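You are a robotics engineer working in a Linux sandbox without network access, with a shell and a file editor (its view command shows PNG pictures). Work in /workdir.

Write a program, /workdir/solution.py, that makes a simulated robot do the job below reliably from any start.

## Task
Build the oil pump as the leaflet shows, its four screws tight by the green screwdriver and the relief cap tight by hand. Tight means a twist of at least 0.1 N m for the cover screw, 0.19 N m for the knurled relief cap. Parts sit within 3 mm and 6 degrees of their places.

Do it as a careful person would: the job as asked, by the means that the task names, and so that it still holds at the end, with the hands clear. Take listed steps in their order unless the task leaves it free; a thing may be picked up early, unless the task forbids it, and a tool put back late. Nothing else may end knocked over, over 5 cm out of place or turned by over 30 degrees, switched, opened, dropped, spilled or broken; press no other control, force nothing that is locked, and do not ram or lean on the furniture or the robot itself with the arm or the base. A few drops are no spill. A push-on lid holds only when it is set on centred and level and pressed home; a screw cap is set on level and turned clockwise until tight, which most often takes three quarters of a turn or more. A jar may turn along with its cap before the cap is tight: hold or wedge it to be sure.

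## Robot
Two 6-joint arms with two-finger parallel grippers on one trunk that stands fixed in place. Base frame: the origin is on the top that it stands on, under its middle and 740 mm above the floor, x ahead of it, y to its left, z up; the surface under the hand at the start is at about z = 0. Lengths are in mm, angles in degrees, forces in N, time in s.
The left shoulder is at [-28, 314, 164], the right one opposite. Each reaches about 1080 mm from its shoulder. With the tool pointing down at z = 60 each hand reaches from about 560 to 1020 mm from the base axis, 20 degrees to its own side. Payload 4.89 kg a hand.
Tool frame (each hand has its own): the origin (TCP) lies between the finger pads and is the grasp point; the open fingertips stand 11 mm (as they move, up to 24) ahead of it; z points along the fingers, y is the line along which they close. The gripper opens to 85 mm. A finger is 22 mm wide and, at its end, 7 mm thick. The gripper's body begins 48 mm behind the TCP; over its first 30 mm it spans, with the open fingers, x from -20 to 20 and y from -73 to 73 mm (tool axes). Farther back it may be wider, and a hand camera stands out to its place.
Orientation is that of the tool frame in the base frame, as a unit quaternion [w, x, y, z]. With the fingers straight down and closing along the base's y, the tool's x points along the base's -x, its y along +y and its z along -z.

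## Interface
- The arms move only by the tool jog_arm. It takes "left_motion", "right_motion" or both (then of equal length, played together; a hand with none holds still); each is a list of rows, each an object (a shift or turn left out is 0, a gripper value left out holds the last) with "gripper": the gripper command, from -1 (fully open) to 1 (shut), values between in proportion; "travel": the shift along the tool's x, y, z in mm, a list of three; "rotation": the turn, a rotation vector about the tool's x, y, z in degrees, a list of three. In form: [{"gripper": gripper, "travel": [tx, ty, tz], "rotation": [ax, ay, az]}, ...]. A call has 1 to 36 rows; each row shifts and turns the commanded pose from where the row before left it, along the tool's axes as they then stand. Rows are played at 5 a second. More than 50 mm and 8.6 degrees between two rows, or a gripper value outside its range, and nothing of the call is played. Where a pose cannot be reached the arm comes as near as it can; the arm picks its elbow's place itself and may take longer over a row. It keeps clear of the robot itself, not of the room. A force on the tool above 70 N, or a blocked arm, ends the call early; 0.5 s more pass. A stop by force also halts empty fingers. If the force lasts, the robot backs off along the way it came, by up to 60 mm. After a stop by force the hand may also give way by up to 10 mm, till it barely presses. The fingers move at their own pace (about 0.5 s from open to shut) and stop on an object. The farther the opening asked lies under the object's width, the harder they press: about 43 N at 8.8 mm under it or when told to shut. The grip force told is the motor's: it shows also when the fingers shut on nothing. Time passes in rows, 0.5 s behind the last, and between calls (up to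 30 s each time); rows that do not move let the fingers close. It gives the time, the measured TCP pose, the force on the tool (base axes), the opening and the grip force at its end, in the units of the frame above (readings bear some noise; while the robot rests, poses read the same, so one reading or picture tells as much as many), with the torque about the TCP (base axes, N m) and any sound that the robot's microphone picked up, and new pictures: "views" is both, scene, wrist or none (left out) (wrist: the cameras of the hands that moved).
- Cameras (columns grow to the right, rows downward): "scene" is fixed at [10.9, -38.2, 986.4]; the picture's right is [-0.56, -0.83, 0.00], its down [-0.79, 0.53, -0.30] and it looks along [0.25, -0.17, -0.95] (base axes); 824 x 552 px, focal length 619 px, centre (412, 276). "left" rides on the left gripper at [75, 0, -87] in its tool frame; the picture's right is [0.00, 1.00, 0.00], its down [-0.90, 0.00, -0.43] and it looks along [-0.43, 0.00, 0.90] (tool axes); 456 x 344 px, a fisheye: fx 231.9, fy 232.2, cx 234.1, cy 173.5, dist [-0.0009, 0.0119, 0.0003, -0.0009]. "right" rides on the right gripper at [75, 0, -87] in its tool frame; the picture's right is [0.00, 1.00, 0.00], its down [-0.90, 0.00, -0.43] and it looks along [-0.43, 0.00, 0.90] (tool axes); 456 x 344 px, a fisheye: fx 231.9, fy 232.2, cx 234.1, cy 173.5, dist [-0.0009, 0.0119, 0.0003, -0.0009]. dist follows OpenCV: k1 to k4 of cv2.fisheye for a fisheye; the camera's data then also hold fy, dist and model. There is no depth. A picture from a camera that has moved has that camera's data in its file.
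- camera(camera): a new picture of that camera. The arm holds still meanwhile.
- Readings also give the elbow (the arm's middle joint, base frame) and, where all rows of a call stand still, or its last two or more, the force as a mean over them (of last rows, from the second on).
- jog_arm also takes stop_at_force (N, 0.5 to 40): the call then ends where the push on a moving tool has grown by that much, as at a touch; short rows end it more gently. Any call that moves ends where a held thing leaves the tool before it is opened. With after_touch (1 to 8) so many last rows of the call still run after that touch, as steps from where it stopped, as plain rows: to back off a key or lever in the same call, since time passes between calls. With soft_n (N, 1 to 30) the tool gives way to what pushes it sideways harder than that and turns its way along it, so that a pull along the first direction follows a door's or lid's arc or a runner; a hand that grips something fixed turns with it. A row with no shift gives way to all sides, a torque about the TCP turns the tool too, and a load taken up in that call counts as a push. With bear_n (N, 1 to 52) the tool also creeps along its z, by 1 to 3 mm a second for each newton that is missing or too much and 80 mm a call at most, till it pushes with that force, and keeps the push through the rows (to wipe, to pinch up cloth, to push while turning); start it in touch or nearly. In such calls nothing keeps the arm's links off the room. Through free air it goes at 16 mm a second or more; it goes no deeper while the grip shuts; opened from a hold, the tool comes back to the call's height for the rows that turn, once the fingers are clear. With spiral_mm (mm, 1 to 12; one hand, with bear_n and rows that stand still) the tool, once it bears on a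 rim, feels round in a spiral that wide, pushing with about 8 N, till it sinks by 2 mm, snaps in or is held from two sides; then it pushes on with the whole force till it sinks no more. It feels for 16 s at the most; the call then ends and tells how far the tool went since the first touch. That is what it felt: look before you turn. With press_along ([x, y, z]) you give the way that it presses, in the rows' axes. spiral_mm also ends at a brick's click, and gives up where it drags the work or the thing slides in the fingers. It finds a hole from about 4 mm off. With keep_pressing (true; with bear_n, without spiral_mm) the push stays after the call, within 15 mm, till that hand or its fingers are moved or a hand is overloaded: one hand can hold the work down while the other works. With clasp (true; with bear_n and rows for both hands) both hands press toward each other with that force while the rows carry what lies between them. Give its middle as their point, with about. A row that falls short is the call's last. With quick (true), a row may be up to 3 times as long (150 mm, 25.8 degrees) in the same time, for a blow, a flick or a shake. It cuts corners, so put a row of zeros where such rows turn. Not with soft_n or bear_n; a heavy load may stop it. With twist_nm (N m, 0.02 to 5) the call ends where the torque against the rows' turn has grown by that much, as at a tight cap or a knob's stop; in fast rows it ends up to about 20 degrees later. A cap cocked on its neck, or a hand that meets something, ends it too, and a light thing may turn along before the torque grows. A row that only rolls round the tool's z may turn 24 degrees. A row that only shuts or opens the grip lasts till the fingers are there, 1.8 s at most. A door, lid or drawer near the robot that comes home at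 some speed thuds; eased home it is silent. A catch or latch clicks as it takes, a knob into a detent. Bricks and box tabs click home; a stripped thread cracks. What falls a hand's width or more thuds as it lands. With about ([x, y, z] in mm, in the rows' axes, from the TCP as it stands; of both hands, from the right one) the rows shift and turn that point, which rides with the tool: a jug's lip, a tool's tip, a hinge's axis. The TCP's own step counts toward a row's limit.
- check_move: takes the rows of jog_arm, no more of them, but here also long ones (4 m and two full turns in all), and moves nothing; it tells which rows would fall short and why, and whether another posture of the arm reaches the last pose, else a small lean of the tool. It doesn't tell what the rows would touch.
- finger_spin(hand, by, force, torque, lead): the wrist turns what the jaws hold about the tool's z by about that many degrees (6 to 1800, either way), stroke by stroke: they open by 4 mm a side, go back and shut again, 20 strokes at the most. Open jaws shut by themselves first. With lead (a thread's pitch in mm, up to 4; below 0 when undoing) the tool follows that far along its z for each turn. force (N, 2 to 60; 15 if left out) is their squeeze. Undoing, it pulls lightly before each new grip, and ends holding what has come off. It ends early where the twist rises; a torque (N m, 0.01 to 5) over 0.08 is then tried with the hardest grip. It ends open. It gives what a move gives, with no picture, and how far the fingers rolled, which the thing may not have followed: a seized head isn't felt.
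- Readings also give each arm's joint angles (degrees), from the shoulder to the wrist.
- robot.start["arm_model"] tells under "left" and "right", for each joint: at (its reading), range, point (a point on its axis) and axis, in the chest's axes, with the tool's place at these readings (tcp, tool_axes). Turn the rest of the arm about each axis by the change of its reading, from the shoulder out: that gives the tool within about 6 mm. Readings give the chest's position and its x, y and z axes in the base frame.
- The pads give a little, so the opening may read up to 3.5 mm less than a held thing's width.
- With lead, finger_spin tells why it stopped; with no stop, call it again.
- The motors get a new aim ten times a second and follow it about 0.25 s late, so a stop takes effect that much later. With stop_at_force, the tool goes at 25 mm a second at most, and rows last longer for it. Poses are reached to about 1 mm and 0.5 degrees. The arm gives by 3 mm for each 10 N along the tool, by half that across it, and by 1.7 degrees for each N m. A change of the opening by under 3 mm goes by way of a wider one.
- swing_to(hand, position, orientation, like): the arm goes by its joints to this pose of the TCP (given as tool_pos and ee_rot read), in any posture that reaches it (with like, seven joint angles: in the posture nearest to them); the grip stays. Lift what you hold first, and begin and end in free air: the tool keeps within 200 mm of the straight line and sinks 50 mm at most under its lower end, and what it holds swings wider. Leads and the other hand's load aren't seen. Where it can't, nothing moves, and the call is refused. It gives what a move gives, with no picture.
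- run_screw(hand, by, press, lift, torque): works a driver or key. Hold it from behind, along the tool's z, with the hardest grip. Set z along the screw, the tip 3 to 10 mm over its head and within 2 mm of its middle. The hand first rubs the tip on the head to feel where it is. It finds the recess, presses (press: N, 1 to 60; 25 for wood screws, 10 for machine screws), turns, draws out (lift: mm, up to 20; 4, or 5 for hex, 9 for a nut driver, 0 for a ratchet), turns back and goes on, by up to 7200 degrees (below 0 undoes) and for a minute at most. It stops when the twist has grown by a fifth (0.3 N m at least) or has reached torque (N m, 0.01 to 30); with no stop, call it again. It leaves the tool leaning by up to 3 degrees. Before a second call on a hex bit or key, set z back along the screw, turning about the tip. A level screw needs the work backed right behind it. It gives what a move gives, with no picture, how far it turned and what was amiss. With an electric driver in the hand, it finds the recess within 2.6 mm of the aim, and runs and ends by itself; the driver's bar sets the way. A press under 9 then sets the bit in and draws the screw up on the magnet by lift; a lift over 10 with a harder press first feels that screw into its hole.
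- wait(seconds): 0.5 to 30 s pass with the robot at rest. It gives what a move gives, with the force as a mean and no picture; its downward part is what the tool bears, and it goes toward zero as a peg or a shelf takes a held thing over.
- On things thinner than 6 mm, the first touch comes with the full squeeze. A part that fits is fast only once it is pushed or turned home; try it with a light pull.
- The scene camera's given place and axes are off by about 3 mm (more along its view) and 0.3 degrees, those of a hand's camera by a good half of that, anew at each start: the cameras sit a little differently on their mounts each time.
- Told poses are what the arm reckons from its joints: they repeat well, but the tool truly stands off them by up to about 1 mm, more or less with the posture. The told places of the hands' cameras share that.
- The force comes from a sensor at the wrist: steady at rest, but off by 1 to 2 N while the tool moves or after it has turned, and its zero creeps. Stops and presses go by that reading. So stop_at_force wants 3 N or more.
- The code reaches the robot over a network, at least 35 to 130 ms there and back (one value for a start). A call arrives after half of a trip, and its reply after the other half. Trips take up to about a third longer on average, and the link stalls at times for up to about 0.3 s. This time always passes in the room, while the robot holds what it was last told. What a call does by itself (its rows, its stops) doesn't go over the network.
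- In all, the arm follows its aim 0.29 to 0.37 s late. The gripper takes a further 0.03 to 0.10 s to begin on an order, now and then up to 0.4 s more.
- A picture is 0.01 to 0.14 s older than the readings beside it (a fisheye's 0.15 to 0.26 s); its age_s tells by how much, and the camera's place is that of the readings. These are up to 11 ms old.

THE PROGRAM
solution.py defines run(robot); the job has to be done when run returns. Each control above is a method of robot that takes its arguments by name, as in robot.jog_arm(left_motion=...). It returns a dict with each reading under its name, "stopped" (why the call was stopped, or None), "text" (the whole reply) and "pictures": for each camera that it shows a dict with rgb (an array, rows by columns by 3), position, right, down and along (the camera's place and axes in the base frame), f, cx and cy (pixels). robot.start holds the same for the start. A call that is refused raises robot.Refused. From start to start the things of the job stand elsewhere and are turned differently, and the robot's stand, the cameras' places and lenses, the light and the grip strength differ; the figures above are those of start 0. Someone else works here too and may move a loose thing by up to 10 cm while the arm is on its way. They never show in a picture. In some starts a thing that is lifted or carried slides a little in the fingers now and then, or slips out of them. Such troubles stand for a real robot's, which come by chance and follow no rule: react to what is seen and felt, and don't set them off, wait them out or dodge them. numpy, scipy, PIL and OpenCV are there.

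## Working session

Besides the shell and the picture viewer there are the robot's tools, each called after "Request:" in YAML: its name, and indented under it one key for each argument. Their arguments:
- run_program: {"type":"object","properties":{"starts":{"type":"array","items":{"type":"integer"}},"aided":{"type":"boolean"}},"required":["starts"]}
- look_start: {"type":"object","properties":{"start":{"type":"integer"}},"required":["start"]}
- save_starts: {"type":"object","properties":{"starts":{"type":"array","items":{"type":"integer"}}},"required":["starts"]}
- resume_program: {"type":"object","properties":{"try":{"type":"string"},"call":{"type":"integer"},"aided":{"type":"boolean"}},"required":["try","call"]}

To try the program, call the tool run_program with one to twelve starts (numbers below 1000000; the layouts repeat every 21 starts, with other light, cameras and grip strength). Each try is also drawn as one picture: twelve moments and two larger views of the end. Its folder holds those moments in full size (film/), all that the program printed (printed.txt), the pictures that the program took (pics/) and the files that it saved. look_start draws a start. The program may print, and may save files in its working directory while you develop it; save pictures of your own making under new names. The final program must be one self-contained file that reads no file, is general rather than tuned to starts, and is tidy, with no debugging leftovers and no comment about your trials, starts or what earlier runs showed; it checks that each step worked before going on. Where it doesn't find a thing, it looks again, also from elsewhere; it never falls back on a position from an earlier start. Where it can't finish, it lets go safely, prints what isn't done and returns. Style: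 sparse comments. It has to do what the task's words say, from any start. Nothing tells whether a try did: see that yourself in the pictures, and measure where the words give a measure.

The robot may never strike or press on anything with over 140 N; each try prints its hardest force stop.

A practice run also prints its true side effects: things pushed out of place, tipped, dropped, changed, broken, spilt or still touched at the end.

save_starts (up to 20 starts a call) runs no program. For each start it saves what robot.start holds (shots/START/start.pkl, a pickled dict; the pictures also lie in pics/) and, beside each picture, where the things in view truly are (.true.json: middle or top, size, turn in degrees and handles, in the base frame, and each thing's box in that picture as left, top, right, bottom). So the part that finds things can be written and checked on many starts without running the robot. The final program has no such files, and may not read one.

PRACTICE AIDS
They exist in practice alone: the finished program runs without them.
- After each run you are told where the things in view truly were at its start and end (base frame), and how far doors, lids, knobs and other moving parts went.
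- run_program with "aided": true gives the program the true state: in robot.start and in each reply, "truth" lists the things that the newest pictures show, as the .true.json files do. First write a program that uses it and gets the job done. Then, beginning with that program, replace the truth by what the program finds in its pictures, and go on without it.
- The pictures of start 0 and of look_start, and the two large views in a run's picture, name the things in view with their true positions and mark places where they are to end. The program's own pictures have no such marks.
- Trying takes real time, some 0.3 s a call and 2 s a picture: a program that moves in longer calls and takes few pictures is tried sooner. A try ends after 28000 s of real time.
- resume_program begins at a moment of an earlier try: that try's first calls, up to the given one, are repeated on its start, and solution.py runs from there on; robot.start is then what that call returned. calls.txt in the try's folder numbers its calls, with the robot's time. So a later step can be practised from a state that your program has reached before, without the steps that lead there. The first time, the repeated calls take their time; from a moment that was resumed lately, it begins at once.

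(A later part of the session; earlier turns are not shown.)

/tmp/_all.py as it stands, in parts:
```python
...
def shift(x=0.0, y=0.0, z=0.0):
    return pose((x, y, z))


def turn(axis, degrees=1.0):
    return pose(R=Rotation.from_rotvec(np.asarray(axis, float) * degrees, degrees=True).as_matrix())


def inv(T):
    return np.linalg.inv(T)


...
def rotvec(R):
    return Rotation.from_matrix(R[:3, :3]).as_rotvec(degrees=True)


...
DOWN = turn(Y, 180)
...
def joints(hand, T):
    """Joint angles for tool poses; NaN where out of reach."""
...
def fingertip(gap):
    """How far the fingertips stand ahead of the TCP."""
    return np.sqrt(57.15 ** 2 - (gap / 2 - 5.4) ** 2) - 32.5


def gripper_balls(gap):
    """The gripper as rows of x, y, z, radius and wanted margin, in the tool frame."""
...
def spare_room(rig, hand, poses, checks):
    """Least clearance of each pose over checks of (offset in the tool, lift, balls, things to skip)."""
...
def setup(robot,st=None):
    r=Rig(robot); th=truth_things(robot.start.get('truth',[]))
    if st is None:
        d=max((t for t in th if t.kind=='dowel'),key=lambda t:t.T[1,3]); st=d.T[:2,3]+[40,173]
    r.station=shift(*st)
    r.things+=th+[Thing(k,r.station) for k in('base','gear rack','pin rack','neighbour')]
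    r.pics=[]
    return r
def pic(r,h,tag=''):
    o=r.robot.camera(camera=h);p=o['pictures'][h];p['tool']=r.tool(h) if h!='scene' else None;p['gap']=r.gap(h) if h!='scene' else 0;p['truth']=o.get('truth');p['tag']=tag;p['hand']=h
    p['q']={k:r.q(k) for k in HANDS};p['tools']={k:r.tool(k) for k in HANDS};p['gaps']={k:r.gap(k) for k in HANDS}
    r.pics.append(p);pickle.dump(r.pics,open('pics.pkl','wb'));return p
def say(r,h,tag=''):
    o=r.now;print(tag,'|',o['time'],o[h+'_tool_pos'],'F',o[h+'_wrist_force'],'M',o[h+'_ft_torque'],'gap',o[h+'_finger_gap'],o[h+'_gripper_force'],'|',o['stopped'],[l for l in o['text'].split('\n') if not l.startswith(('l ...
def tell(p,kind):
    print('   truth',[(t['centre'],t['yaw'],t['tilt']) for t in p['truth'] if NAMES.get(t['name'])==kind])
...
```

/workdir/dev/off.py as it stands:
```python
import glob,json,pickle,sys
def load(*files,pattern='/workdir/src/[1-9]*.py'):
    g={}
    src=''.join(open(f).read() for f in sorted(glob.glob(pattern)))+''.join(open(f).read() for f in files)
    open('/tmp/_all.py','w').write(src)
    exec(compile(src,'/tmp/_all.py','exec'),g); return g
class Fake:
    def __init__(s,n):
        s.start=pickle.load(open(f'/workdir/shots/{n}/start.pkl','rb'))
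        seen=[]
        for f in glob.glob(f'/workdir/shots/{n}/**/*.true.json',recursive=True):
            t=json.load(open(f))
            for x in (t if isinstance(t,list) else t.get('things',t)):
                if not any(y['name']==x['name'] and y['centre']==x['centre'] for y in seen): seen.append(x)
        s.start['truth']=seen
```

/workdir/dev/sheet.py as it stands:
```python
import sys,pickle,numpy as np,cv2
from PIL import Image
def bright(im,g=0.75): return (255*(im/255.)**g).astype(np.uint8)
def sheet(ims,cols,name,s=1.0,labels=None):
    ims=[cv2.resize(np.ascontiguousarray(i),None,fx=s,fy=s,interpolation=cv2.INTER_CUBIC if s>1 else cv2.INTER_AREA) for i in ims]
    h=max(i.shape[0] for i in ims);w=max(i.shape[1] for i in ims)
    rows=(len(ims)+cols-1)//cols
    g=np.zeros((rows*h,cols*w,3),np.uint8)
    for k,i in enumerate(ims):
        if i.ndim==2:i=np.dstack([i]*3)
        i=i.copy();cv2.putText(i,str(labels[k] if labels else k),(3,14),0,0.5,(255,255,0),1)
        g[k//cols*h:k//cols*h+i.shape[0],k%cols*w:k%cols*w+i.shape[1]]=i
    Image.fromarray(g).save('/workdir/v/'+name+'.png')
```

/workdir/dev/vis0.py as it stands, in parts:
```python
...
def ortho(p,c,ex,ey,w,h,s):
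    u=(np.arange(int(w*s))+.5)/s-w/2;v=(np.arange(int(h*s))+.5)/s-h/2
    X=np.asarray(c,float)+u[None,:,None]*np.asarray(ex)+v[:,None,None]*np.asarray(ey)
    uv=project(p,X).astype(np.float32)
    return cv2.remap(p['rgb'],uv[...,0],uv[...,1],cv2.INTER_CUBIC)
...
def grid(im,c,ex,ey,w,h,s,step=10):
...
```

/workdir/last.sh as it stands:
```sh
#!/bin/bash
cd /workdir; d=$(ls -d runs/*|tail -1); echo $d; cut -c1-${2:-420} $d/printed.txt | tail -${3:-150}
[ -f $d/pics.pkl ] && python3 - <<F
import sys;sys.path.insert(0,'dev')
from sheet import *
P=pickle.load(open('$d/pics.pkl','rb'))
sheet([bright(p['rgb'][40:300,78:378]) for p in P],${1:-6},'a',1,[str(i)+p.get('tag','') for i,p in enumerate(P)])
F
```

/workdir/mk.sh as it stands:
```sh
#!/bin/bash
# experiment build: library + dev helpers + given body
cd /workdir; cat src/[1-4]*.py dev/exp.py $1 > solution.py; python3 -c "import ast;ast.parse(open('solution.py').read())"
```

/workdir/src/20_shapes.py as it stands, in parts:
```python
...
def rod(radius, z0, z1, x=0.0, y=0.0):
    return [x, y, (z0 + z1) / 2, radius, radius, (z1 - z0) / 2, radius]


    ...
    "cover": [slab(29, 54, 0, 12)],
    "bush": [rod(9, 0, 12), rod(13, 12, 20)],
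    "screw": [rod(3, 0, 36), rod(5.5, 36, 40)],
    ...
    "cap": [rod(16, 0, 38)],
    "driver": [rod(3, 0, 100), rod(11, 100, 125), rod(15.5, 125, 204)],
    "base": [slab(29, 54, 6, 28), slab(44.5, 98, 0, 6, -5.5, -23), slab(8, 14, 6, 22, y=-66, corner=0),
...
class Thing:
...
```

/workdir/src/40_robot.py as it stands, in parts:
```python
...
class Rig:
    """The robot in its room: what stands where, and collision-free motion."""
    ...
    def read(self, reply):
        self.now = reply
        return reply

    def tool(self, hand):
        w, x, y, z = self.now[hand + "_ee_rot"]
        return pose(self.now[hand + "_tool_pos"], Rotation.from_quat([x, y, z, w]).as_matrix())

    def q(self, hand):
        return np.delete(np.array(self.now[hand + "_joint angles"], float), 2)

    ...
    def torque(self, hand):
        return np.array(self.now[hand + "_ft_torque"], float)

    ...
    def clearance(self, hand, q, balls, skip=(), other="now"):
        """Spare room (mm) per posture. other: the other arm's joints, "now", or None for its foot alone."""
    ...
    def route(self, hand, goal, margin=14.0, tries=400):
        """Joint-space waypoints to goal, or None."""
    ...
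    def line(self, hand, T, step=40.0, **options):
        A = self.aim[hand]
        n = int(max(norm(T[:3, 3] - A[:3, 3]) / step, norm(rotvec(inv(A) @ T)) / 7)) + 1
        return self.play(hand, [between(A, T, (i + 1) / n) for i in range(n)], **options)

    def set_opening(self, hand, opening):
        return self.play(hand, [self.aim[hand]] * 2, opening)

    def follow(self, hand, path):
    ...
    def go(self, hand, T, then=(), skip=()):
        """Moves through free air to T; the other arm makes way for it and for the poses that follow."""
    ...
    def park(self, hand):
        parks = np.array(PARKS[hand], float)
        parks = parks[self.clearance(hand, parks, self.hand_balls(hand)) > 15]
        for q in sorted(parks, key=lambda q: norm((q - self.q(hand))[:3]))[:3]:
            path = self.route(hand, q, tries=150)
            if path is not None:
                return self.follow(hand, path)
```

```bash
cd /workdir && python3 - <<'E'
import sys;sys.path.insert(0,'dev')
from sheet import *
from vis0 import *
P=pickle.load(open('runs/016_start13/pics.pkl','rb'))
ims=[]
a=np.radians(-92);ex=np.array([np.cos(a),np.sin(a),0]);ey=np.cross(ex,[0,0,1])
for i in (18,23,34,55,50):
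    p=P[i];c=np.array([451,-428,15.])
    print(p['position'])
    im=bright(ortho(p,c,ex,ey,240,50,6))
    ims.append(grid(im,np.zeros(3),ex,ey,240,50,6,10))
sheet(ims,1,'a')
print([t for t in P[23]['truth'] if 'driver' in t['name']])
E
```

```text
[ 372.2 -401.9  202.4]
[ 321.2 -453.3  202.6]
[ 421.6 -502.7  215.4]
[ 280.2 -352.6  230.3]
[ 446.2 -323.1  185.7]
[{'name': 'green cross screwdriver', 'centre': [451.0, -428.0, 15.0], 'size': [204.0, 34.0, 31.0], 'yaw': -92.0, 'tilt': 0, 'foot_top_z': [0.0, 31.0], 'handles': [[453.0, -371.0, 15.0]]}]
```

View /workdir/v/a.png

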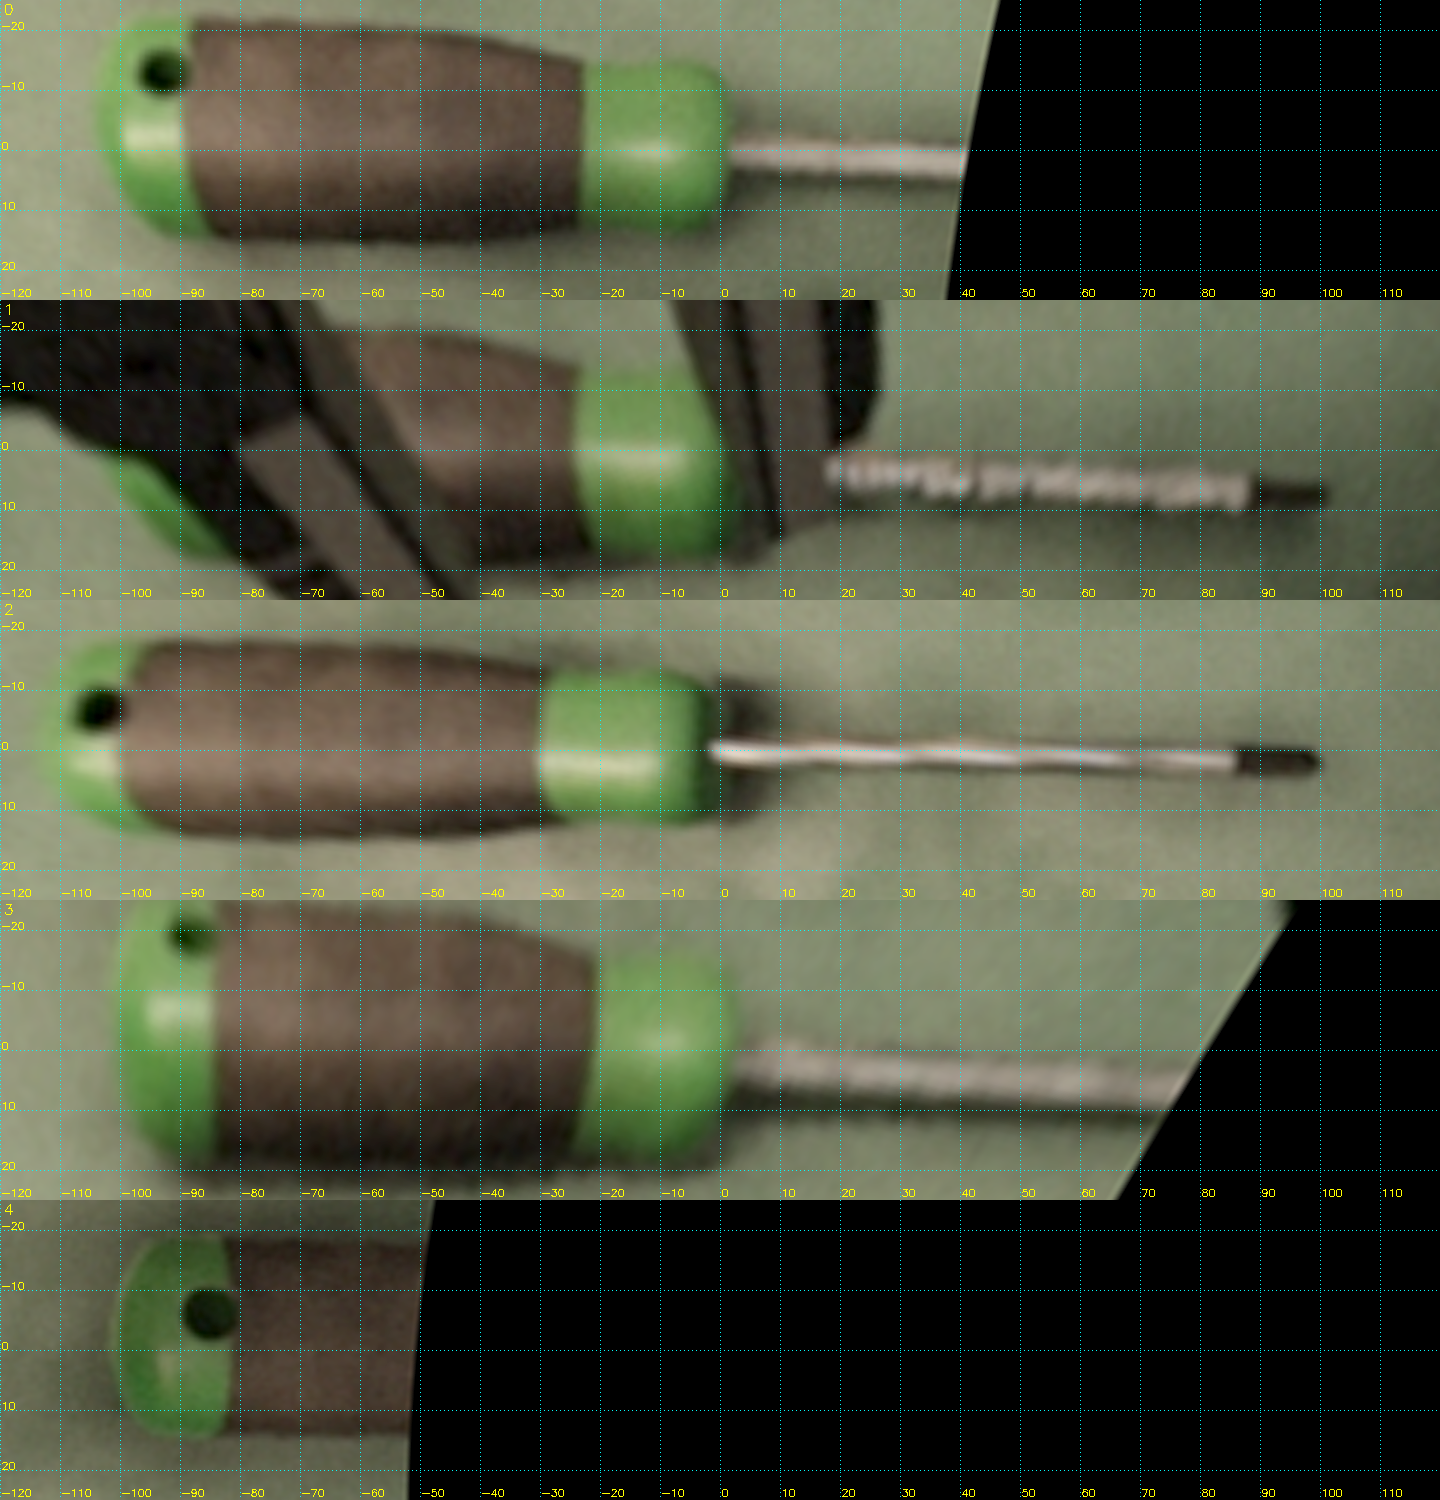

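```bash
cd /workdir && python3 - <<'E'
s=open('src/20_shapes.py').read()
s=s.replace('"driver": [rod(3, 0, 100), rod(11, 100, 125), rod(15.5, 125, 204)]','"driver": [rod(3, 0, 102), rod(12.5, 102, 127), rod(16, 127, 204)]')
s=s.replace('"bush": [rod(9, 0, 12), rod(13, 12, 20)]','"bush": [rod(9, 0, 11), rod(12.7, 11, 20)]')
open('src/20_shapes.py','w').write(s)
E
cat > exps/e3.py <<'E'
from off import Fake
def built(r):
    S=r.station
    for k,xyz in [('dowel',(0,45,16.5)),('dowel',(0,-45,16.5)),('housing',(0,0,28)),('drive',(0,16,17.5)),('idler',(0,-16,17.5)),('cover',(0,0,46)),('bush',(0,16,47)),('bush',(0,-16,47))]+[('screw',(x,y,27)) for x in(20,-20) for y in(43,-43)]:
        r.things.append(Thing(k,S@shift(*xyz)))
def side(s,roll,flip,depth,width,lean=0):
    return shift(z=s)@turn(Z,roll)@turn(Y,90-lean)@DOWN@turn(Z,180*flip)@shift(z=depth-fingertip(width))
def run(robot):
    f=Fake(13); r0=setup(f)
    r=Rig(robot); r.station=S=r0.station; r.pics=[]; h='right'
    r.things=[t for t in r0.things if t.kind in('trunk','base','gear rack','pin rack','neighbour','piston','spring','cap','driver')]; built(r)
    dr=[t for t in r.things if t.kind=='driver'][0]
    print(dr.T.round(2))
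    dr.T=dr.T@shift(z=160)@turn(Y,3.5)@shift(z=-160)
    print(dr.T.round(2))
    roll=0 if dr.T[2,0]>0 else 180
    G1=side(160,roll,0,11,32); print((dr.T@G1).round(2))
    opts=[side(160,roll,fl,11,32) for fl in (0,1)]
    sp=spare_room(r,h,[dr.T@g for g in opts],[(0,0,gripper_balls(50),()),(60,0,gripper_balls(50),())]);print(sp)
    G1=opts[sp.argmax()]
    P=dr.T@G1
    r.set_opening(h,50); r.go(h,P@shift(z=-60),[P],[dr]); pic(r,h,'pre')
    r.line(h,P,15); say(r,h,'at'); r.set_opening(h,0); say(r,h,'shut')
    r.load[h]=(dr,inv(r.tool(h))@dr.T); r.line(h,shift(z=60)@P,15); say(r,h,'up'); tell(pic(r,h,'held'),'driver')
    t0=time.time()
    D=np.array([shift(x,y,z)@turn(Z,a)@turn(Y,b)@turn(Z,c)@shift(z=-130) for x in(330,430) for y in(-150,-50,50) for z in (300,380) for a in range(0,360,30) for b in(0,30,60,90) for c in range(0,360,45)])
    ck=lambda w,back:[(0,0,gripper_balls(w),[dr]),(back,0,gripper_balls(w),[dr])]
    s1=spare_room(r,'right',D@G1,ck(55,75)); D=D[s1>15]; print(len(D))
    G2s=[side(85,roll+a,fl,10,6) for a in(90,-90) for fl in(0,1)]
    G3s=[shift(z=166+fingertip(32))@turn(Z,roll+a)@DOWN for a in (0,180)]
    s2=np.array([spare_room(r,'left',D@g,ck(40,75)) for g in G2s]);k=s2.max(0)>15;D=D[k];s2=s2[:,k]
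    s3=np.array([spare_room(r,'right',D@g,ck(55,90)) for g in G3s]);print(len(D),(s3.max(0)>15).sum(),time.time()-t0)
    r.load[h]=None;res=[]
    for i in np.flatnonzero(s3.max(0)>15):
        for j in np.flatnonzero(s2[:,i]>15):
            ql=joints('left',D[i]@G2s[j])[0];k=s3[:,i].argmax()
            qr=joints('right',np.array([D[i]@G1,D[i]@G3s[k]]))
            c=r.clearance('right',qr,gripper_balls(55),[dr],ql).min()
            if c>5: res.append((np.abs(qr[0]-qr[1]).sum()+np.abs(qr[0]-r.q(h)).sum()*.5+np.abs(qr[:,4]-90).max()+abs(ql[4]-90)-3*min(c,25),i,j,k,c))
    res.sort();print(len(res),res[:3],time.time()-t0)
    _,i,j,k,c=res[0];D=D[i];G2=G2s[j];G3=G3s[k];print(D.round(2),joints('left',D@G2).round(),joints('right',np.array([D@G1,D@G3])).round())
    r.load[h]=(dr,inv(G1))
    def only(h,T):
        p=r.route(h,joints(h,T)[0]);r.follow(h,p)
    r.go(h,D@G1); r.set_opening('left',40); only('left',D@G2@shift(z=-75)); tell(pic(r,'left','pre'),'driver')
    r.line('left',D@G2,10); say(r,'left','at'); pic(r,'left','at'); say(r,h,'r')
    r.set_opening('left',0); say(r,'left','shut'); say(r,h,'r')
    r.set_opening(h,55); r.load[h]=None; r.load['left']=(dr,inv(G2)); r.line(h,D@G1@shift(z=-75),15); tell(pic(r,h,'off'),'driver'); pic(r,'left','vice')
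    only(h,D@G3@shift(z=-90)); pic(r,h,'rear')
    r.line(h,D@G3,10); say(r,h,'at'); r.set_opening(h,0); say(r,h,'shut'); say(r,'left','l')
    r.set_opening('left',40); r.load['left']=None; r.load[h]=(dr,inv(G3)); r.line('left',D@G2@shift(z=-75),15); tell(pic(r,h,'rear held'),'driver'); pic(r,'left','off')
    r.park('left')
    Q=S@shift(20,43,67.5+8)@turn(Z,0)@G3
    r.go(h,shift(z=40)@Q,[Q]); r.line(h,Q,10); say(r,h,'over'); tell(pic(r,h,'over'),'driver'); tell(r.pics[-1],'screw')
    pickle.dump((G1,G2,G3,D,dr.T),open('/workdir/v/drv.pkl','wb'))
E
./mk.sh exps/e3.py
```

```text
(no output)
```

Request:
resume_program:
  try: "016_start13"
  call: 206
  aided: true

```text
start 13: the program ran to its end; ended at 359 s after 32 calls; force stops 0; side effects: pump driver is still touched; picture: runs/018_start13/film.png
truly, at the start (base frame, mm): dowel pin middle [260.0, -360.0, 25.0], turned -90.0 degrees; dowel pin middle [260.0, -398.0, 25.0], turned -90.0 degrees; gear housing middle [441.0, 117.0, 9.0], turned -89.0 degrees; long-shafted drive gear middle [372.0, 69.0, 34.0], turned 66.0 degrees; black idler gear middle [172.0, -96.0, 26.0], turned -108.0 degrees; pump cover middle [436.0, -67.0, 6.0], turned 4.0 degrees; bronze bush middle [368.0, -269.0, 10.0], turned -10.0 degrees; bronze bush middle [424.0, 11.0, 10.0], turned 16.0 degrees; relief piston middle [230.0, -290.0, 11.0], turned -124.0 degrees; relief spring middle [315.0, -332.0, 13.0], turned 172.0 degrees; cover screw middle [374.0, -326.0, 20.0], turned -151.0 degrees; cover screw middle [392.0, -424.0, 20.0], turned -98.0 degrees; cover screw middle [345.0, -543.0, 20.0], turned -33.0 degrees; cover screw middle [383.0, -498.0, 20.0], turned 144.0 degrees; knurled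 relief cap middle [453.0, -248.0, 19.0], turned -5.0 degrees; green cross screwdriver middle [451.0, -428.0, 15.0], turned -92.0 degrees
truly, at the end (base frame, mm): gear housing middle [300.0, -187.0, 37.0], turned -90.0 degrees; long-shafted drive gear middle [300.0, -171.0, 51.0], turned 45.0 degrees; black idler gear middle [300.0, -203.0, 43.0], turned -135.0 degrees; pump cover middle [300.0, -188.0, 52.0], turned -90.0 degrees; bronze bush middle [300.0, -171.0, 57.0], turned 12.0 degrees; bronze bush middle [300.0, -204.0, 57.0], turned 6.0 degrees; relief piston middle [230.0, -290.0, 11.0], turned -124.0 degrees; relief spring middle [315.0, -332.0, 13.0], turned 172.0 degrees; cover screw middle [320.0, -144.0, 47.0], turned -166.0 degrees; cover screw middle [280.0, -144.0, 47.0], turned -14.0 degrees; cover screw middle [320.0, -230.0, 47.0], turned 34.0 degrees; cover screw middle [280.0, -230.0, 47.0], turned -134.0 degrees; knurled relief cap middle [453.0, -248.0, 19.0], turned -5.0 degrees; green cross screwdriver middle [324.0, -145.0, 175.0], turned -11.0 degrees; filter bowl middle [315.0, 338.0, 78.0], turned -90.0 degrees; cartridge filter leaflet middle [624.0, 338.0, 133.0], turned -90.0 degrees
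0  3.0000e-02  4.4745e+02]
 [-6.0000e-02 -3.0000e-02  1.0000e+00 -5.2964e+02]
 [ 1.0000e+00  0.0000e+00  6.0000e-02  5.2300e+00]
 [ 0.0000e+00  0.0000e+00  0.0000e+00  1.0000e+00]]
[[ 3.0000e-02  1.0000e+00  0.0000e+00  4.5300e+02]
 [ 1.0000e+00 -3.0000e-02  6.0000e-02 -3.7081e+02]
 [ 6.0000e-02  0.0000e+00 -1.0000e+00  2.7630e+01]
 [ 0.0000e+00  0.0000e+00  0.0000e+00  1.0000e+00]]
[6.03780322 6.03780322]
at | 311.6 [453.7, -370.0, 27.5] F [-1.4, 1.0, -1.0] M [-0.13, -0.2, -0.01] gap 50.6 0.1 | None []
shut | 313.0 [453.3, -370.1, 27.3] F [-1.2, 1.4, -1.3] M [-0.17, -0.05, -0.04] gap 33.3 41.8 | None []
up | 314.8 [453.3, -369.9, 86.7] F [-1.2, 0.9, -2.5] M [-0.07, -0.16, -0.03] gap 33.3 42.6 | None []
   truth [([451.0, -428.0, 75.0], -93.0, 2)]
733
295 55 2.2888095378875732
54 [(np.float64(333.02106209371516), np.int64(30), np.int64(1), np.int64(0), np.float64(8.60540758479923)), (np.float64(333.02106209371516), np.int64(46), np.int64(1), np.int64(0), np.float64(8.605407584799224)), (np.float64(333.0210620937153), np.int64(21), np.int64(1), np.int64(0), np.float64(8.605407584799224))] 2.6383490562438965
[[   0.87   -0.5     0.    330.  ]
 [   0.5     0.87    0.   -150.  ]
 [   0.      0.      1.    250.  ]
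 [   0.      0.      0.      1.  ]] [[ 47.  19. 128. 237.  77.   0.]] [[ 27.  32.  60.   2.  93.   0.]
 [ 24. -16.  90.  74.  90.  -6.]]
   truth [([335.0, -149.0, 352.0], 22.0, 87)]
at | 332.6 [323.2, -137.5, 334.8] F [-1.0, -2.4, 3.2] M [0.38, 0.31, 0.15] gap 40.3 0.0 | None []
r | 332.6 [341.8, -144.6, 410.2] F [-7.0, 5.4, -0.1] M [0.05, -0.04, 1.11] gap 33.3 42.4 | None []
shut | 334.3 [323.2, -137.4, 334.7] F [-0.7, -1.7, 2.8] M [0.29, 0.32, 0.14] gap 5.8 40.6 | None []
r | 334.3 [341.7, -144.7, 410.2] F [-7.3, 4.8, 0.7] M [0.12, -0.13, 1.14] gap 33.3 42.5 | None []
   truth [([341.0, -148.0, 343.0], -147.0, 94)]
at | 344.1 [331.1, -150.3, 440.1] F [-6.1, 7.5, 0.9] M [-1.01, -0.81, -0.03] gap 54.7 0.2 | None []
shut | 345.5 [331.2, -150.4, 440.6] F [-7.2, 8.3, 1.9] M [-1.23, -1.01, -0.01] gap 33.9 43.2 | None []
l | 345.5 [323.0, -137.6, 334.5] F [-0.5, -3.0, 2.6] M [0.55, 0.41, 0.12] gap 5.8 40.4 | None []
   truth [([335.0, -149.0, 350.0], 22.0, 87)]
over | 359.0 [320.2, -144.2, 264.6] F [-4.9, 5.3, 1.2] M [-0.71, -0.64, 0.0] gap 33.9 43.1 | None []
   truth [([324.0, -145.0, 175.0], -11.0, 87)]
   truth [([320.0, -144.0, 47.0], -166.0, 0), ([280.0, -144.0, 47.0], -14.0, 0), ([320.0, -230.0, 47.0], 34.0, 0), ([280.0, -230.0, 47.0], -134.0, 0)]
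```

```bash
cd /workdir && ./last.sh 5 300 400
```

```text
runs/018_start13
[[-0.0000e+00  1.0000e+00  3.0000e-02  4.4744e+02]
 [-0.0000e+00 -3.0000e-02  1.0000e+00 -5.2994e+02]
 [ 1.0000e+00  0.0000e+00  0.0000e+00  1.5000e+01]
 [ 0.0000e+00  0.0000e+00  0.0000e+00  1.0000e+00]]
[[-0.0000e+00  1.0000e+00  3.0000e-02  4.4745e+02]
 [-6.0000e-02 -3.0000e-02  1.0000e+00 -5.2964e+02]
 [ 1.0000e+00  0.0000e+00  6.0000e-02  5.2300e+00]
 [ 0.0000e+00  0.0000e+00  0.0000e+00  1.0000e+00]]
[[ 3.0000e-02  1.0000e+00  0.0000e+00  4.5300e+02]
 [ 1.0000e+00 -3.0000e-02  6.0000e-02 -3.7081e+02]
 [ 6.0000e-02  0.0000e+00 -1.0000e+00  2.7630e+01]
 [ 0.0000e+00  0.0000e+00  0.0000e+00  1.0000e+00]]
[6.03780322 6.03780322]
at | 311.6 [453.7, -370.0, 27.5] F [-1.4, 1.0, -1.0] M [-0.13, -0.2, -0.01] gap 50.6 0.1 | None []
shut | 313.0 [453.3, -370.1, 27.3] F [-1.2, 1.4, -1.3] M [-0.17, -0.05, -0.04] gap 33.3 41.8 | None []
up | 314.8 [453.3, -369.9, 86.7] F [-1.2, 0.9, -2.5] M [-0.07, -0.16, -0.03] gap 33.3 42.6 | None []
   truth [([451.0, -428.0, 75.0], -93.0, 2)]
733
295 55 2.2888095378875732
54 [(np.float64(333.02106209371516), np.int64(30), np.int64(1), np.int64(0), np.float64(8.60540758479923)), (np.float64(333.02106209371516), np.int64(46), np.int64(1), np.int64(0), np.float64(8.605407584799224)), (np.float64(333.0210620937153), np.int64(21), np.int64(1), np.int64(0), np.float64(8.60
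[[   0.87   -0.5     0.    330.  ]
 [   0.5     0.87    0.   -150.  ]
 [   0.      0.      1.    250.  ]
 [   0.      0.      0.      1.  ]] [[ 47.  19. 128. 237.  77.   0.]] [[ 27.  32.  60.   2.  93.   0.]
 [ 24. -16.  90.  74.  90.  -6.]]
   truth [([335.0, -149.0, 352.0], 22.0, 87)]
at | 332.6 [323.2, -137.5, 334.8] F [-1.0, -2.4, 3.2] M [0.38, 0.31, 0.15] gap 40.3 0.0 | None []
r | 332.6 [341.8, -144.6, 410.2] F [-7.0, 5.4, -0.1] M [0.05, -0.04, 1.11] gap 33.3 42.4 | None []
shut | 334.3 [323.2, -137.4, 334.7] F [-0.7, -1.7, 2.8] M [0.29, 0.32, 0.14] gap 5.8 40.6 | None []
r | 334.3 [341.7, -144.7, 410.2] F [-7.3, 4.8, 0.7] M [0.12, -0.13, 1.14] gap 33.3 42.5 | None []
   truth [([341.0, -148.0, 343.0], -147.0, 94)]
at | 344.1 [331.1, -150.3, 440.1] F [-6.1, 7.5, 0.9] M [-1.01, -0.81, -0.03] gap 54.7 0.2 | None []
shut | 345.5 [331.2, -150.4, 440.6] F [-7.2, 8.3, 1.9] M [-1.23, -1.01, -0.01] gap 33.9 43.2 | None []
l | 345.5 [323.0, -137.6, 334.5] F [-0.5, -3.0, 2.6] M [0.55, 0.41, 0.12] gap 5.8 40.4 | None []
   truth [([335.0, -149.0, 350.0], 22.0, 87)]
over | 359.0 [320.2, -144.2, 264.6] F [-4.9, 5.3, 1.2] M [-0.71, -0.64, 0.0] gap 33.9 43.1 | None []
   truth [([324.0, -145.0, 175.0], -11.0, 87)]
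   truth [([320.0, -144.0, 47.0], -166.0, 0), ([280.0, -144.0, 47.0], -14.0, 0), ([320.0, -230.0, 47.0], 34.0, 0), ([280.0, -230.0, 47.0], -134.0, 0)]
```

View /workdir/v/a.png

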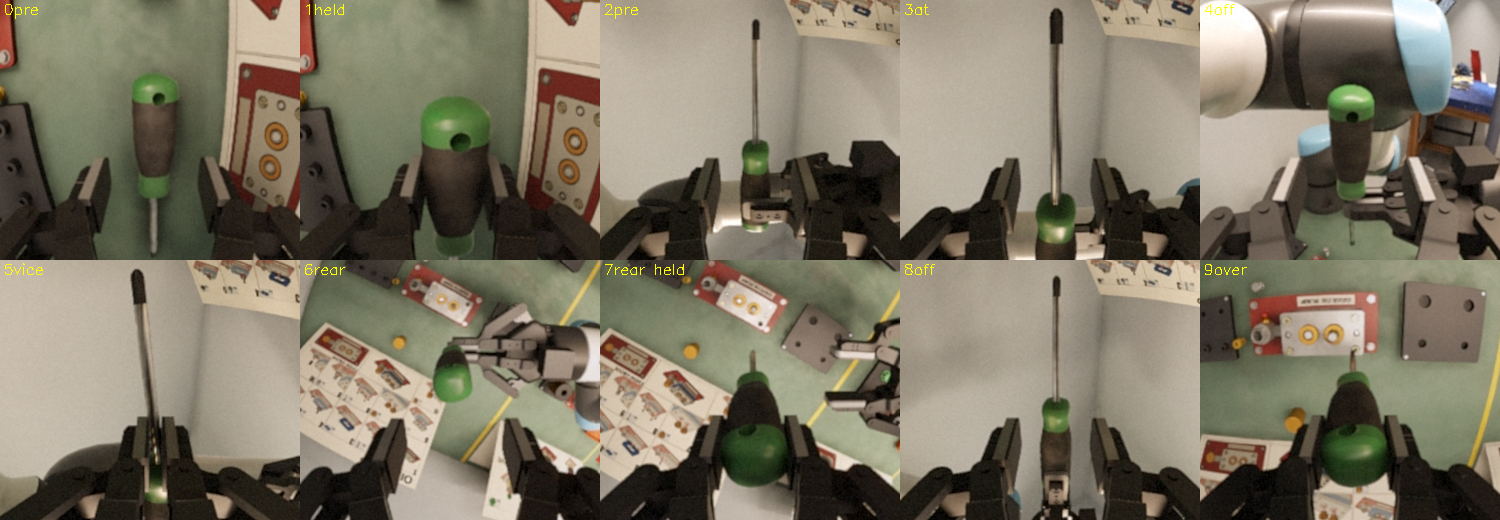

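View /workdir/runs/018_start13/film.png

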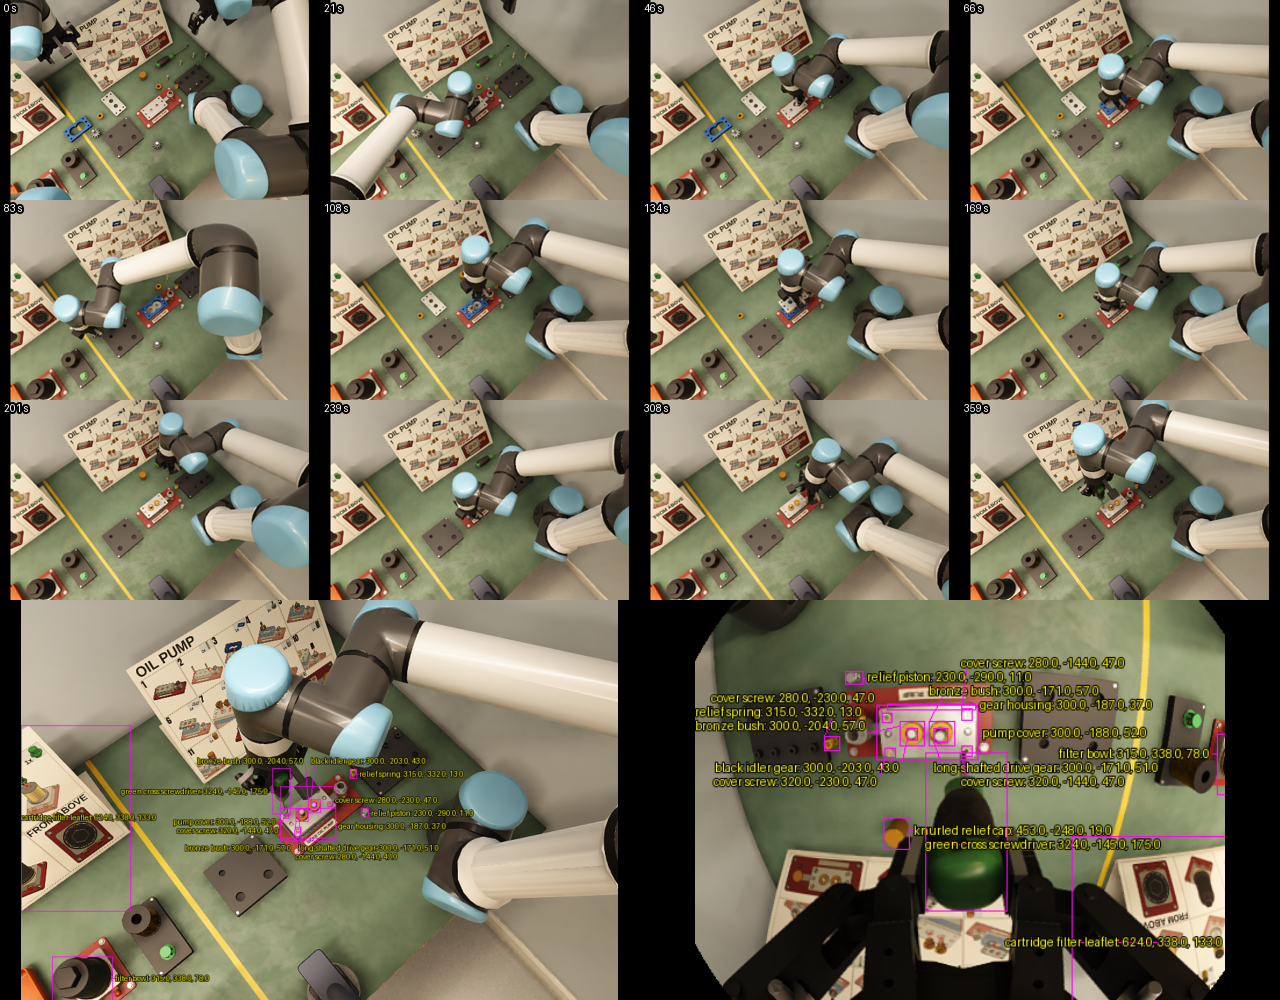

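```bash
cd /workdir && tail -2 runs/018_start13/calls.txt; cat > exps/e2.py <<'E'
def run(robot):
    r=Rig(robot); r.station=S=shift(300,-187); r.pics=[]; h='right'
    r.opening[h]=0
    T0=r.tool(h)
    for (x,y),off in zip(((20,43),(-20,43),(-20,-43),(20,-43)),((0,0),(1.5,0),(0,2.5),(-3,-2))):
        T=T0.copy(); T[:2,3]=[300+x+off[0],-187+y+off[1]]
        r.line(h,shift(z=25)@T,15); r.line(h,T,10); say(r,h,'over')
        for i in range(3):
            r.read(robot.run_screw(hand=h,by=3600,press=10,lift=4,torque=0.25)); say(r,h,'run'); print(r.q(h),rotvec(inv(T0)@r.tool(h))); p=pic(r,h);tell(p,'screw');tell(p,'driver')
            if r.now['stopped']: break
        r.aim[h]=r.tool(h); r.line(h,shift(z=35)@r.tool(h),10)
E
./mk.sh exps/e2.py
```

```text
237 359.0 s jog_arm
238 359.1 s camera
```

Request:
resume_program:
  try: "018_start13"
  call: 238
  aided: true

```text
start 13: the program ran to its end; ended at 797 s after 28 calls; force stops 0; side effects: pump driver is still touched; picture: runs/019_start13/film.png
truly, at the start (base frame, mm): dowel pin middle [260.0, -360.0, 25.0], turned -90.0 degrees; dowel pin middle [260.0, -398.0, 25.0], turned -90.0 degrees; gear housing middle [441.0, 117.0, 9.0], turned -89.0 degrees; long-shafted drive gear middle [372.0, 69.0, 34.0], turned 66.0 degrees; black idler gear middle [172.0, -96.0, 26.0], turned -108.0 degrees; pump cover middle [436.0, -67.0, 6.0], turned 4.0 degrees; bronze bush middle [368.0, -269.0, 10.0], turned -10.0 degrees; bronze bush middle [424.0, 11.0, 10.0], turned 16.0 degrees; relief piston middle [230.0, -290.0, 11.0], turned -124.0 degrees; relief spring middle [315.0, -332.0, 13.0], turned 172.0 degrees; cover screw middle [374.0, -326.0, 20.0], turned -151.0 degrees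; cover screw middle [392.0, -424.0, 20.0], turned -98.0 degrees; cover screw middle [345.0, -543.0, 20.0], turned -33.0 degrees; cover screw middle [383.0, -498.0, 20.0], turned 144.0 degrees; knurled relief cap middle [453.0, -248.0, 19.0], turned -5.0 degrees; green cross screwdriver middle [451.0, -428.0, 15.0], turned -92.0 degrees
truly, at the end (base frame, mm): gear housing middle [300.0, -187.0, 37.0], turned -90.0 degrees; long-shafted drive gear middle [300.0, -171.0, 51.0], turned 45.0 degrees; black idler gear middle [300.0, -203.0, 43.0], turned -135.0 degrees; pump cover middle [300.0, -188.0, 52.0], turned -90.0 degrees; bronze bush middle [300.0, -171.0, 57.0], turned 12.0 degrees; bronze bush middle [300.0, -204.0, 57.0], turned 6.0 degrees; relief piston middle [230.0, -290.0, 11.0], turned -124.0 degrees; relief spring middle [315.0, -332.0, 13.0], turned 172.0 degrees; cover screw middle [320.0, -144.0, 42.0], turned 63.0 degrees; cover screw middle [280.0, -144.0, 42.0], turned -148.0 degrees; cover screw middle [320.0, -230.0, 47.0], turned 34.0 degrees; cover screw middle [280.0, -230.0, 47.0], turned 114.0 degrees; knurled relief cap middle [453.0, -248.0, 19.0], turned -5.0 degrees; green cross screwdriver middle [310.0, -228.0, 195.0], turned 12.0 degrees; filter bowl middle [315.0, 338.0, 78.0], turned -90.0 degrees; cartridge filter leaflet middle [624.0, 338.0, 133.0], turned -90.0 degrees
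 0)]
   truth [([324.0, -146.0, 161.0], -31.0, 87)]
over | 508.2 [280.6, -143.5, 264.5] F [-4.8, 5.9, 0.5] M [-0.8, -0.65, -0.01] gap 33.6 42.4 | None []
run | 572.0 [280.0, -144.8, 259.8] F [-1.3, 0.3, -2.7] M [-0.04, -0.17, -0.01] gap 33.6 43.1 | None ['turned: 602.0']
[ 29.9 -21.4 119.6  97.   91.2 133.3] [  1.47374915  -1.26934329 103.16007113]
   truth [([320.0, -144.0, 42.0], 63.0, 0), ([280.0, -144.0, 46.0], 85.0, 0), ([320.0, -230.0, 47.0], 34.0, 0), ([280.0, -230.0, 47.0], -134.0, 0)]
   truth [([279.0, -149.0, 171.0], -102.0, 86)]
run | 617.4 [278.8, -144.1, 257.8] F [-1.2, 1.3, -1.9] M [-0.17, -0.18, 0.0] gap 33.6 43.1 | None ['turned: 726.0']
[ 30.8 -21.2 119.8  97.5  92.1 118.2] [ 1.67857237 -1.99105304 87.16693943]
   truth [([320.0, -144.0, 42.0], 63.0, 0), ([280.0, -144.0, 44.0], 99.0, 0), ([320.0, -230.0, 47.0], 34.0, 0), ([280.0, -230.0, 47.0], -134.0, 0)]
   truth [([279.0, -148.0, 169.0], -82.0, 86)]
run | 660.5 [280.5, -144.0, 250.4] F [-5.9, 6.9, 1.9] M [-0.98, -0.74, -0.06] gap 33.6 42.8 | the twist has grown ['turned: 613.0', 'stopped: the twist has grown']
[ 29.5 -23.4 123.  102.   90.6   6.6] [ -0.2126094   -2.53516231 -23.18307642]
   truth [([320.0, -144.0, 42.0], 63.0, 0), ([280.0, -144.0, 42.0], -148.0, 0), ([320.0, -230.0, 47.0], 34.0, 0), ([280.0, -230.0, 47.0], -134.0, 0)]
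   truth [([284.0, -142.0, 161.0], 28.0, 87)]
over | 665.6 [280.1, -227.5, 264.4] F [-4.8, 5.6, 0.3] M [-0.78, -0.63, 0.0] gap 33.6 42.8 | None []
run | 724.3 [275.1, -222.7, 254.5] F [-0.2, -0.4, -2.7] M [0.05, 0.0, -0.01] gap 33.6 42.8 | it turns freely and follows no thread ['turned: 520.0', 'stopped: it turns freely and follows no thread']
[ 16.7 -30.8 125.   91.7  91.6 141.5] [  3.25034213  -1.33850034 124.56145283]
   truth [([320.0, -144.0, 42.0], 63.0, 0), ([280.0, -144.0, 42.0], -148.0, 0), ([320.0, -230.0, 47.0], 34.0, 0), ([280.0, -230.0, 47.0], 114.0, 0)]
   truth [([273.0, -226.0, 165.0], -120.0, 86)]
over | 731.9 [317.5, -231.7, 265.2] F [-4.9, 5.5, -0.4] M [-0.77, -0.63, 0.0] gap 33.6 42.9 | None []
run | 794.9 [308.0, -228.5, 249.5] F [-5.1, 4.9, 0.6] M [-0.65, -0.68, -0.03] gap 33.6 43.2 | the bit has found no recess ['turned: 0.0', 'stopped: the bit has found no recess']
[ 12.9 -30.2 126.6  98.5  90.7   6.9] [ 0.34572934 -2.29461506 -6.19341887]
   truth [([320.0, -144.0, 42.0], 63.0, 0), ([280.0, -144.0, 42.0], -148.0, 0), ([320.0, -230.0, 47.0], 34.0, 0), ([280.0, -230.0, 47.0], 114.0, 0)]
   truth [([311.0, -228.0, 160.0], 12.0, 88)]
```

```bash
cd /workdir && ./last.sh 5 600 400
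```

```text
runs/019_start13
over | 361.7 [319.8, -144.0, 264.7] F [-4.7, 6.2, 0.7] M [-0.84, -0.61, -0.02] gap 33.9 43.1 | None []
run | 424.8 [319.9, -145.3, 259.2] F [-1.2, 0.8, -2.4] M [-0.13, -0.16, 0.0] gap 33.6 43.1 | None ['turned: 734.0']
[ 26.4 -18.  117.8  99.9  90.8 124.2] [ 0.15980849 -0.99374422 97.63468855]
   truth [([320.0, -144.0, 45.0], -180.0, 0), ([280.0, -144.0, 47.0], -14.0, 0), ([320.0, -230.0, 47.0], 34.0, 0), ([280.0, -230.0, 47.0], -134.0, 0)]
   truth [([320.0, -149.0, 170.0], -95.0, 87)]
run | 470.2 [319.6, -144.8, 257.7] F [-2.0, 2.2, -1.8] M [-0.31, -0.27, -0.01] gap 33.6 42.8 | None ['turned: 725.0']
[ 26.7 -17.8 117.9 100.1  91.2 109. ] [ 0.54064354 -1.34604359 81.97809384]
   truth [([320.0, -144.0, 43.0], -165.0, 0), ([280.0, -144.0, 47.0], -14.0, 0), ([320.0, -230.0, 47.0], 34.0, 0), ([280.0, -230.0, 47.0], -134.0, 0)]
   truth [([321.0, -149.0, 168.0], -79.0, 87)]
run | 503.2 [320.4, -144.4, 250.5] F [-3.1, 3.7, 0.8] M [-0.5, -0.41, -0.01] gap 33.6 42.7 | the twist has grown ['turned: 501.0', 'stopped: the twist has grown']
[ 26.6 -18.  119.4 102.1  91.   62.7] [ 0.0777898  -1.39194838 35.87868341]
   truth [([320.0, -144.0, 42.0], 63.0, 0), ([280.0, -144.0, 47.0], -14.0, 0), ([320.0, -230.0, 47.0], 34.0, 0), ([280.0, -230.0, 47.0], -134.0, 0)]
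   truth [([324.0, -146.0, 161.0], -31.0, 87)]
over | 508.2 [280.6, -143.5, 264.5] F [-4.8, 5.9, 0.5] M [-0.8, -0.65, -0.01] gap 33.6 42.4 | None []
run | 572.0 [280.0, -144.8, 259.8] F [-1.3, 0.3, -2.7] M [-0.04, -0.17, -0.01] gap 33.6 43.1 | None ['turned: 602.0']
[ 29.9 -21.4 119.6  97.   91.2 133.3] [  1.47374915  -1.26934329 103.16007113]
   truth [([320.0, -144.0, 42.0], 63.0, 0), ([280.0, -144.0, 46.0], 85.0, 0), ([320.0, -230.0, 47.0], 34.0, 0), ([280.0, -230.0, 47.0], -134.0, 0)]
   truth [([279.0, -149.0, 171.0], -102.0, 86)]
run | 617.4 [278.8, -144.1, 257.8] F [-1.2, 1.3, -1.9] M [-0.17, -0.18, 0.0] gap 33.6 43.1 | None ['turned: 726.0']
[ 30.8 -21.2 119.8  97.5  92.1 118.2] [ 1.67857237 -1.99105304 87.16693943]
   truth [([320.0, -144.0, 42.0], 63.0, 0), ([280.0, -144.0, 44.0], 99.0, 0), ([320.0, -230.0, 47.0], 34.0, 0), ([280.0, -230.0, 47.0], -134.0, 0)]
   truth [([279.0, -148.0, 169.0], -82.0, 86)]
run | 660.5 [280.5, -144.0, 250.4] F [-5.9, 6.9, 1.9] M [-0.98, -0.74, -0.06] gap 33.6 42.8 | the twist has grown ['turned: 613.0', 'stopped: the twist has grown']
[ 29.5 -23.4 123.  102.   90.6   6.6] [ -0.2126094   -2.53516231 -23.18307642]
   truth [([320.0, -144.0, 42.0], 63.0, 0), ([280.0, -144.0, 42.0], -148.0, 0), ([320.0, -230.0, 47.0], 34.0, 0), ([280.0, -230.0, 47.0], -134.0, 0)]
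   truth [([284.0, -142.0, 161.0], 28.0, 87)]
over | 665.6 [280.1, -227.5, 264.4] F [-4.8, 5.6, 0.3] M [-0.78, -0.63, 0.0] gap 33.6 42.8 | None []
run | 724.3 [275.1, -222.7, 254.5] F [-0.2, -0.4, -2.7] M [0.05, 0.0, -0.01] gap 33.6 42.8 | it turns freely and follows no thread ['turned: 520.0', 'stopped: it turns freely and follows no thread']
[ 16.7 -30.8 125.   91.7  91.6 141.5] [  3.25034213  -1.33850034 124.56145283]
   truth [([320.0, -144.0, 42.0], 63.0, 0), ([280.0, -144.0, 42.0], -148.0, 0), ([320.0, -230.0, 47.0], 34.0, 0), ([280.0, -230.0, 47.0], 114.0, 0)]
   truth [([273.0, -226.0, 165.0], -120.0, 86)]
over | 731.9 [317.5, -231.7, 265.2] F [-4.9, 5.5, -0.4] M [-0.77, -0.63, 0.0] gap 33.6 42.9 | None []
run | 794.9 [308.0, -228.5, 249.5] F [-5.1, 4.9, 0.6] M [-0.65, -0.68, -0.03] gap 33.6 43.2 | the bit has found no recess ['turned: 0.0', 'stopped: the bit has found no recess']
[ 12.9 -30.2 126.6  98.5  90.7   6.9] [ 0.34572934 -2.29461506 -6.19341887]
   truth [([320.0, -144.0, 42.0], 63.0, 0), ([280.0, -144.0, 42.0], -148.0, 0), ([320.0, -230.0, 47.0], 34.0, 0), ([280.0, -230.0, 47.0], 114.0, 0)]
   truth [([311.0, -228.0, 160.0], 12.0, 88)]
```

```bash
cd /workdir
python3 - <<'E'
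import sys;sys.path.insert(0,'dev')
from sheet import *
ims=[]
for n in (2,8,12,14,16,18,1,6):
    s=pickle.load(open(f'shots/{n}/start.pkl','rb'))
    ims+= [s['pictures']['right']['rgb'],s['pictures']['left']['rgb']]
print({k:v for k,v in s['pictures']['right'].items() if k!='rgb'})
print({k:v for k,v in s['pictures']['scene'].items() if k!='rgb'})
sheet(ims,4,'a',0.9)
E
```

```text
{'position': array([ 231.8, -470.3,  441.5]), 'right': array([-2.1e-03,  1.0e+00, -4.0e-04]), 'down': array([0.9022, 0.0021, 0.4313]), 'along': array([ 4.313e-01,  5.000e-04, -9.022e-01]), 'f': 231.9, 'cx': 234.1, 'cy': 173.5, 'fy': 232.2, 'dist': array([-0.0009,  0.0119,  0.0003, -0.0009]), 'model': 'fisheye', 'age_s': 0.155}
{'position': array([  60.6, -356.9,  941.1]), 'right': array([ 0.7085, -0.7057,  0.    ]), 'down': array([-0.6546, -0.6572, -0.3737]), 'along': array([ 0.2637,  0.2647, -0.9276]), 'f': 758.3, 'cx': 412.0, 'cy': 276.0, 'age_s': 0.039}
```

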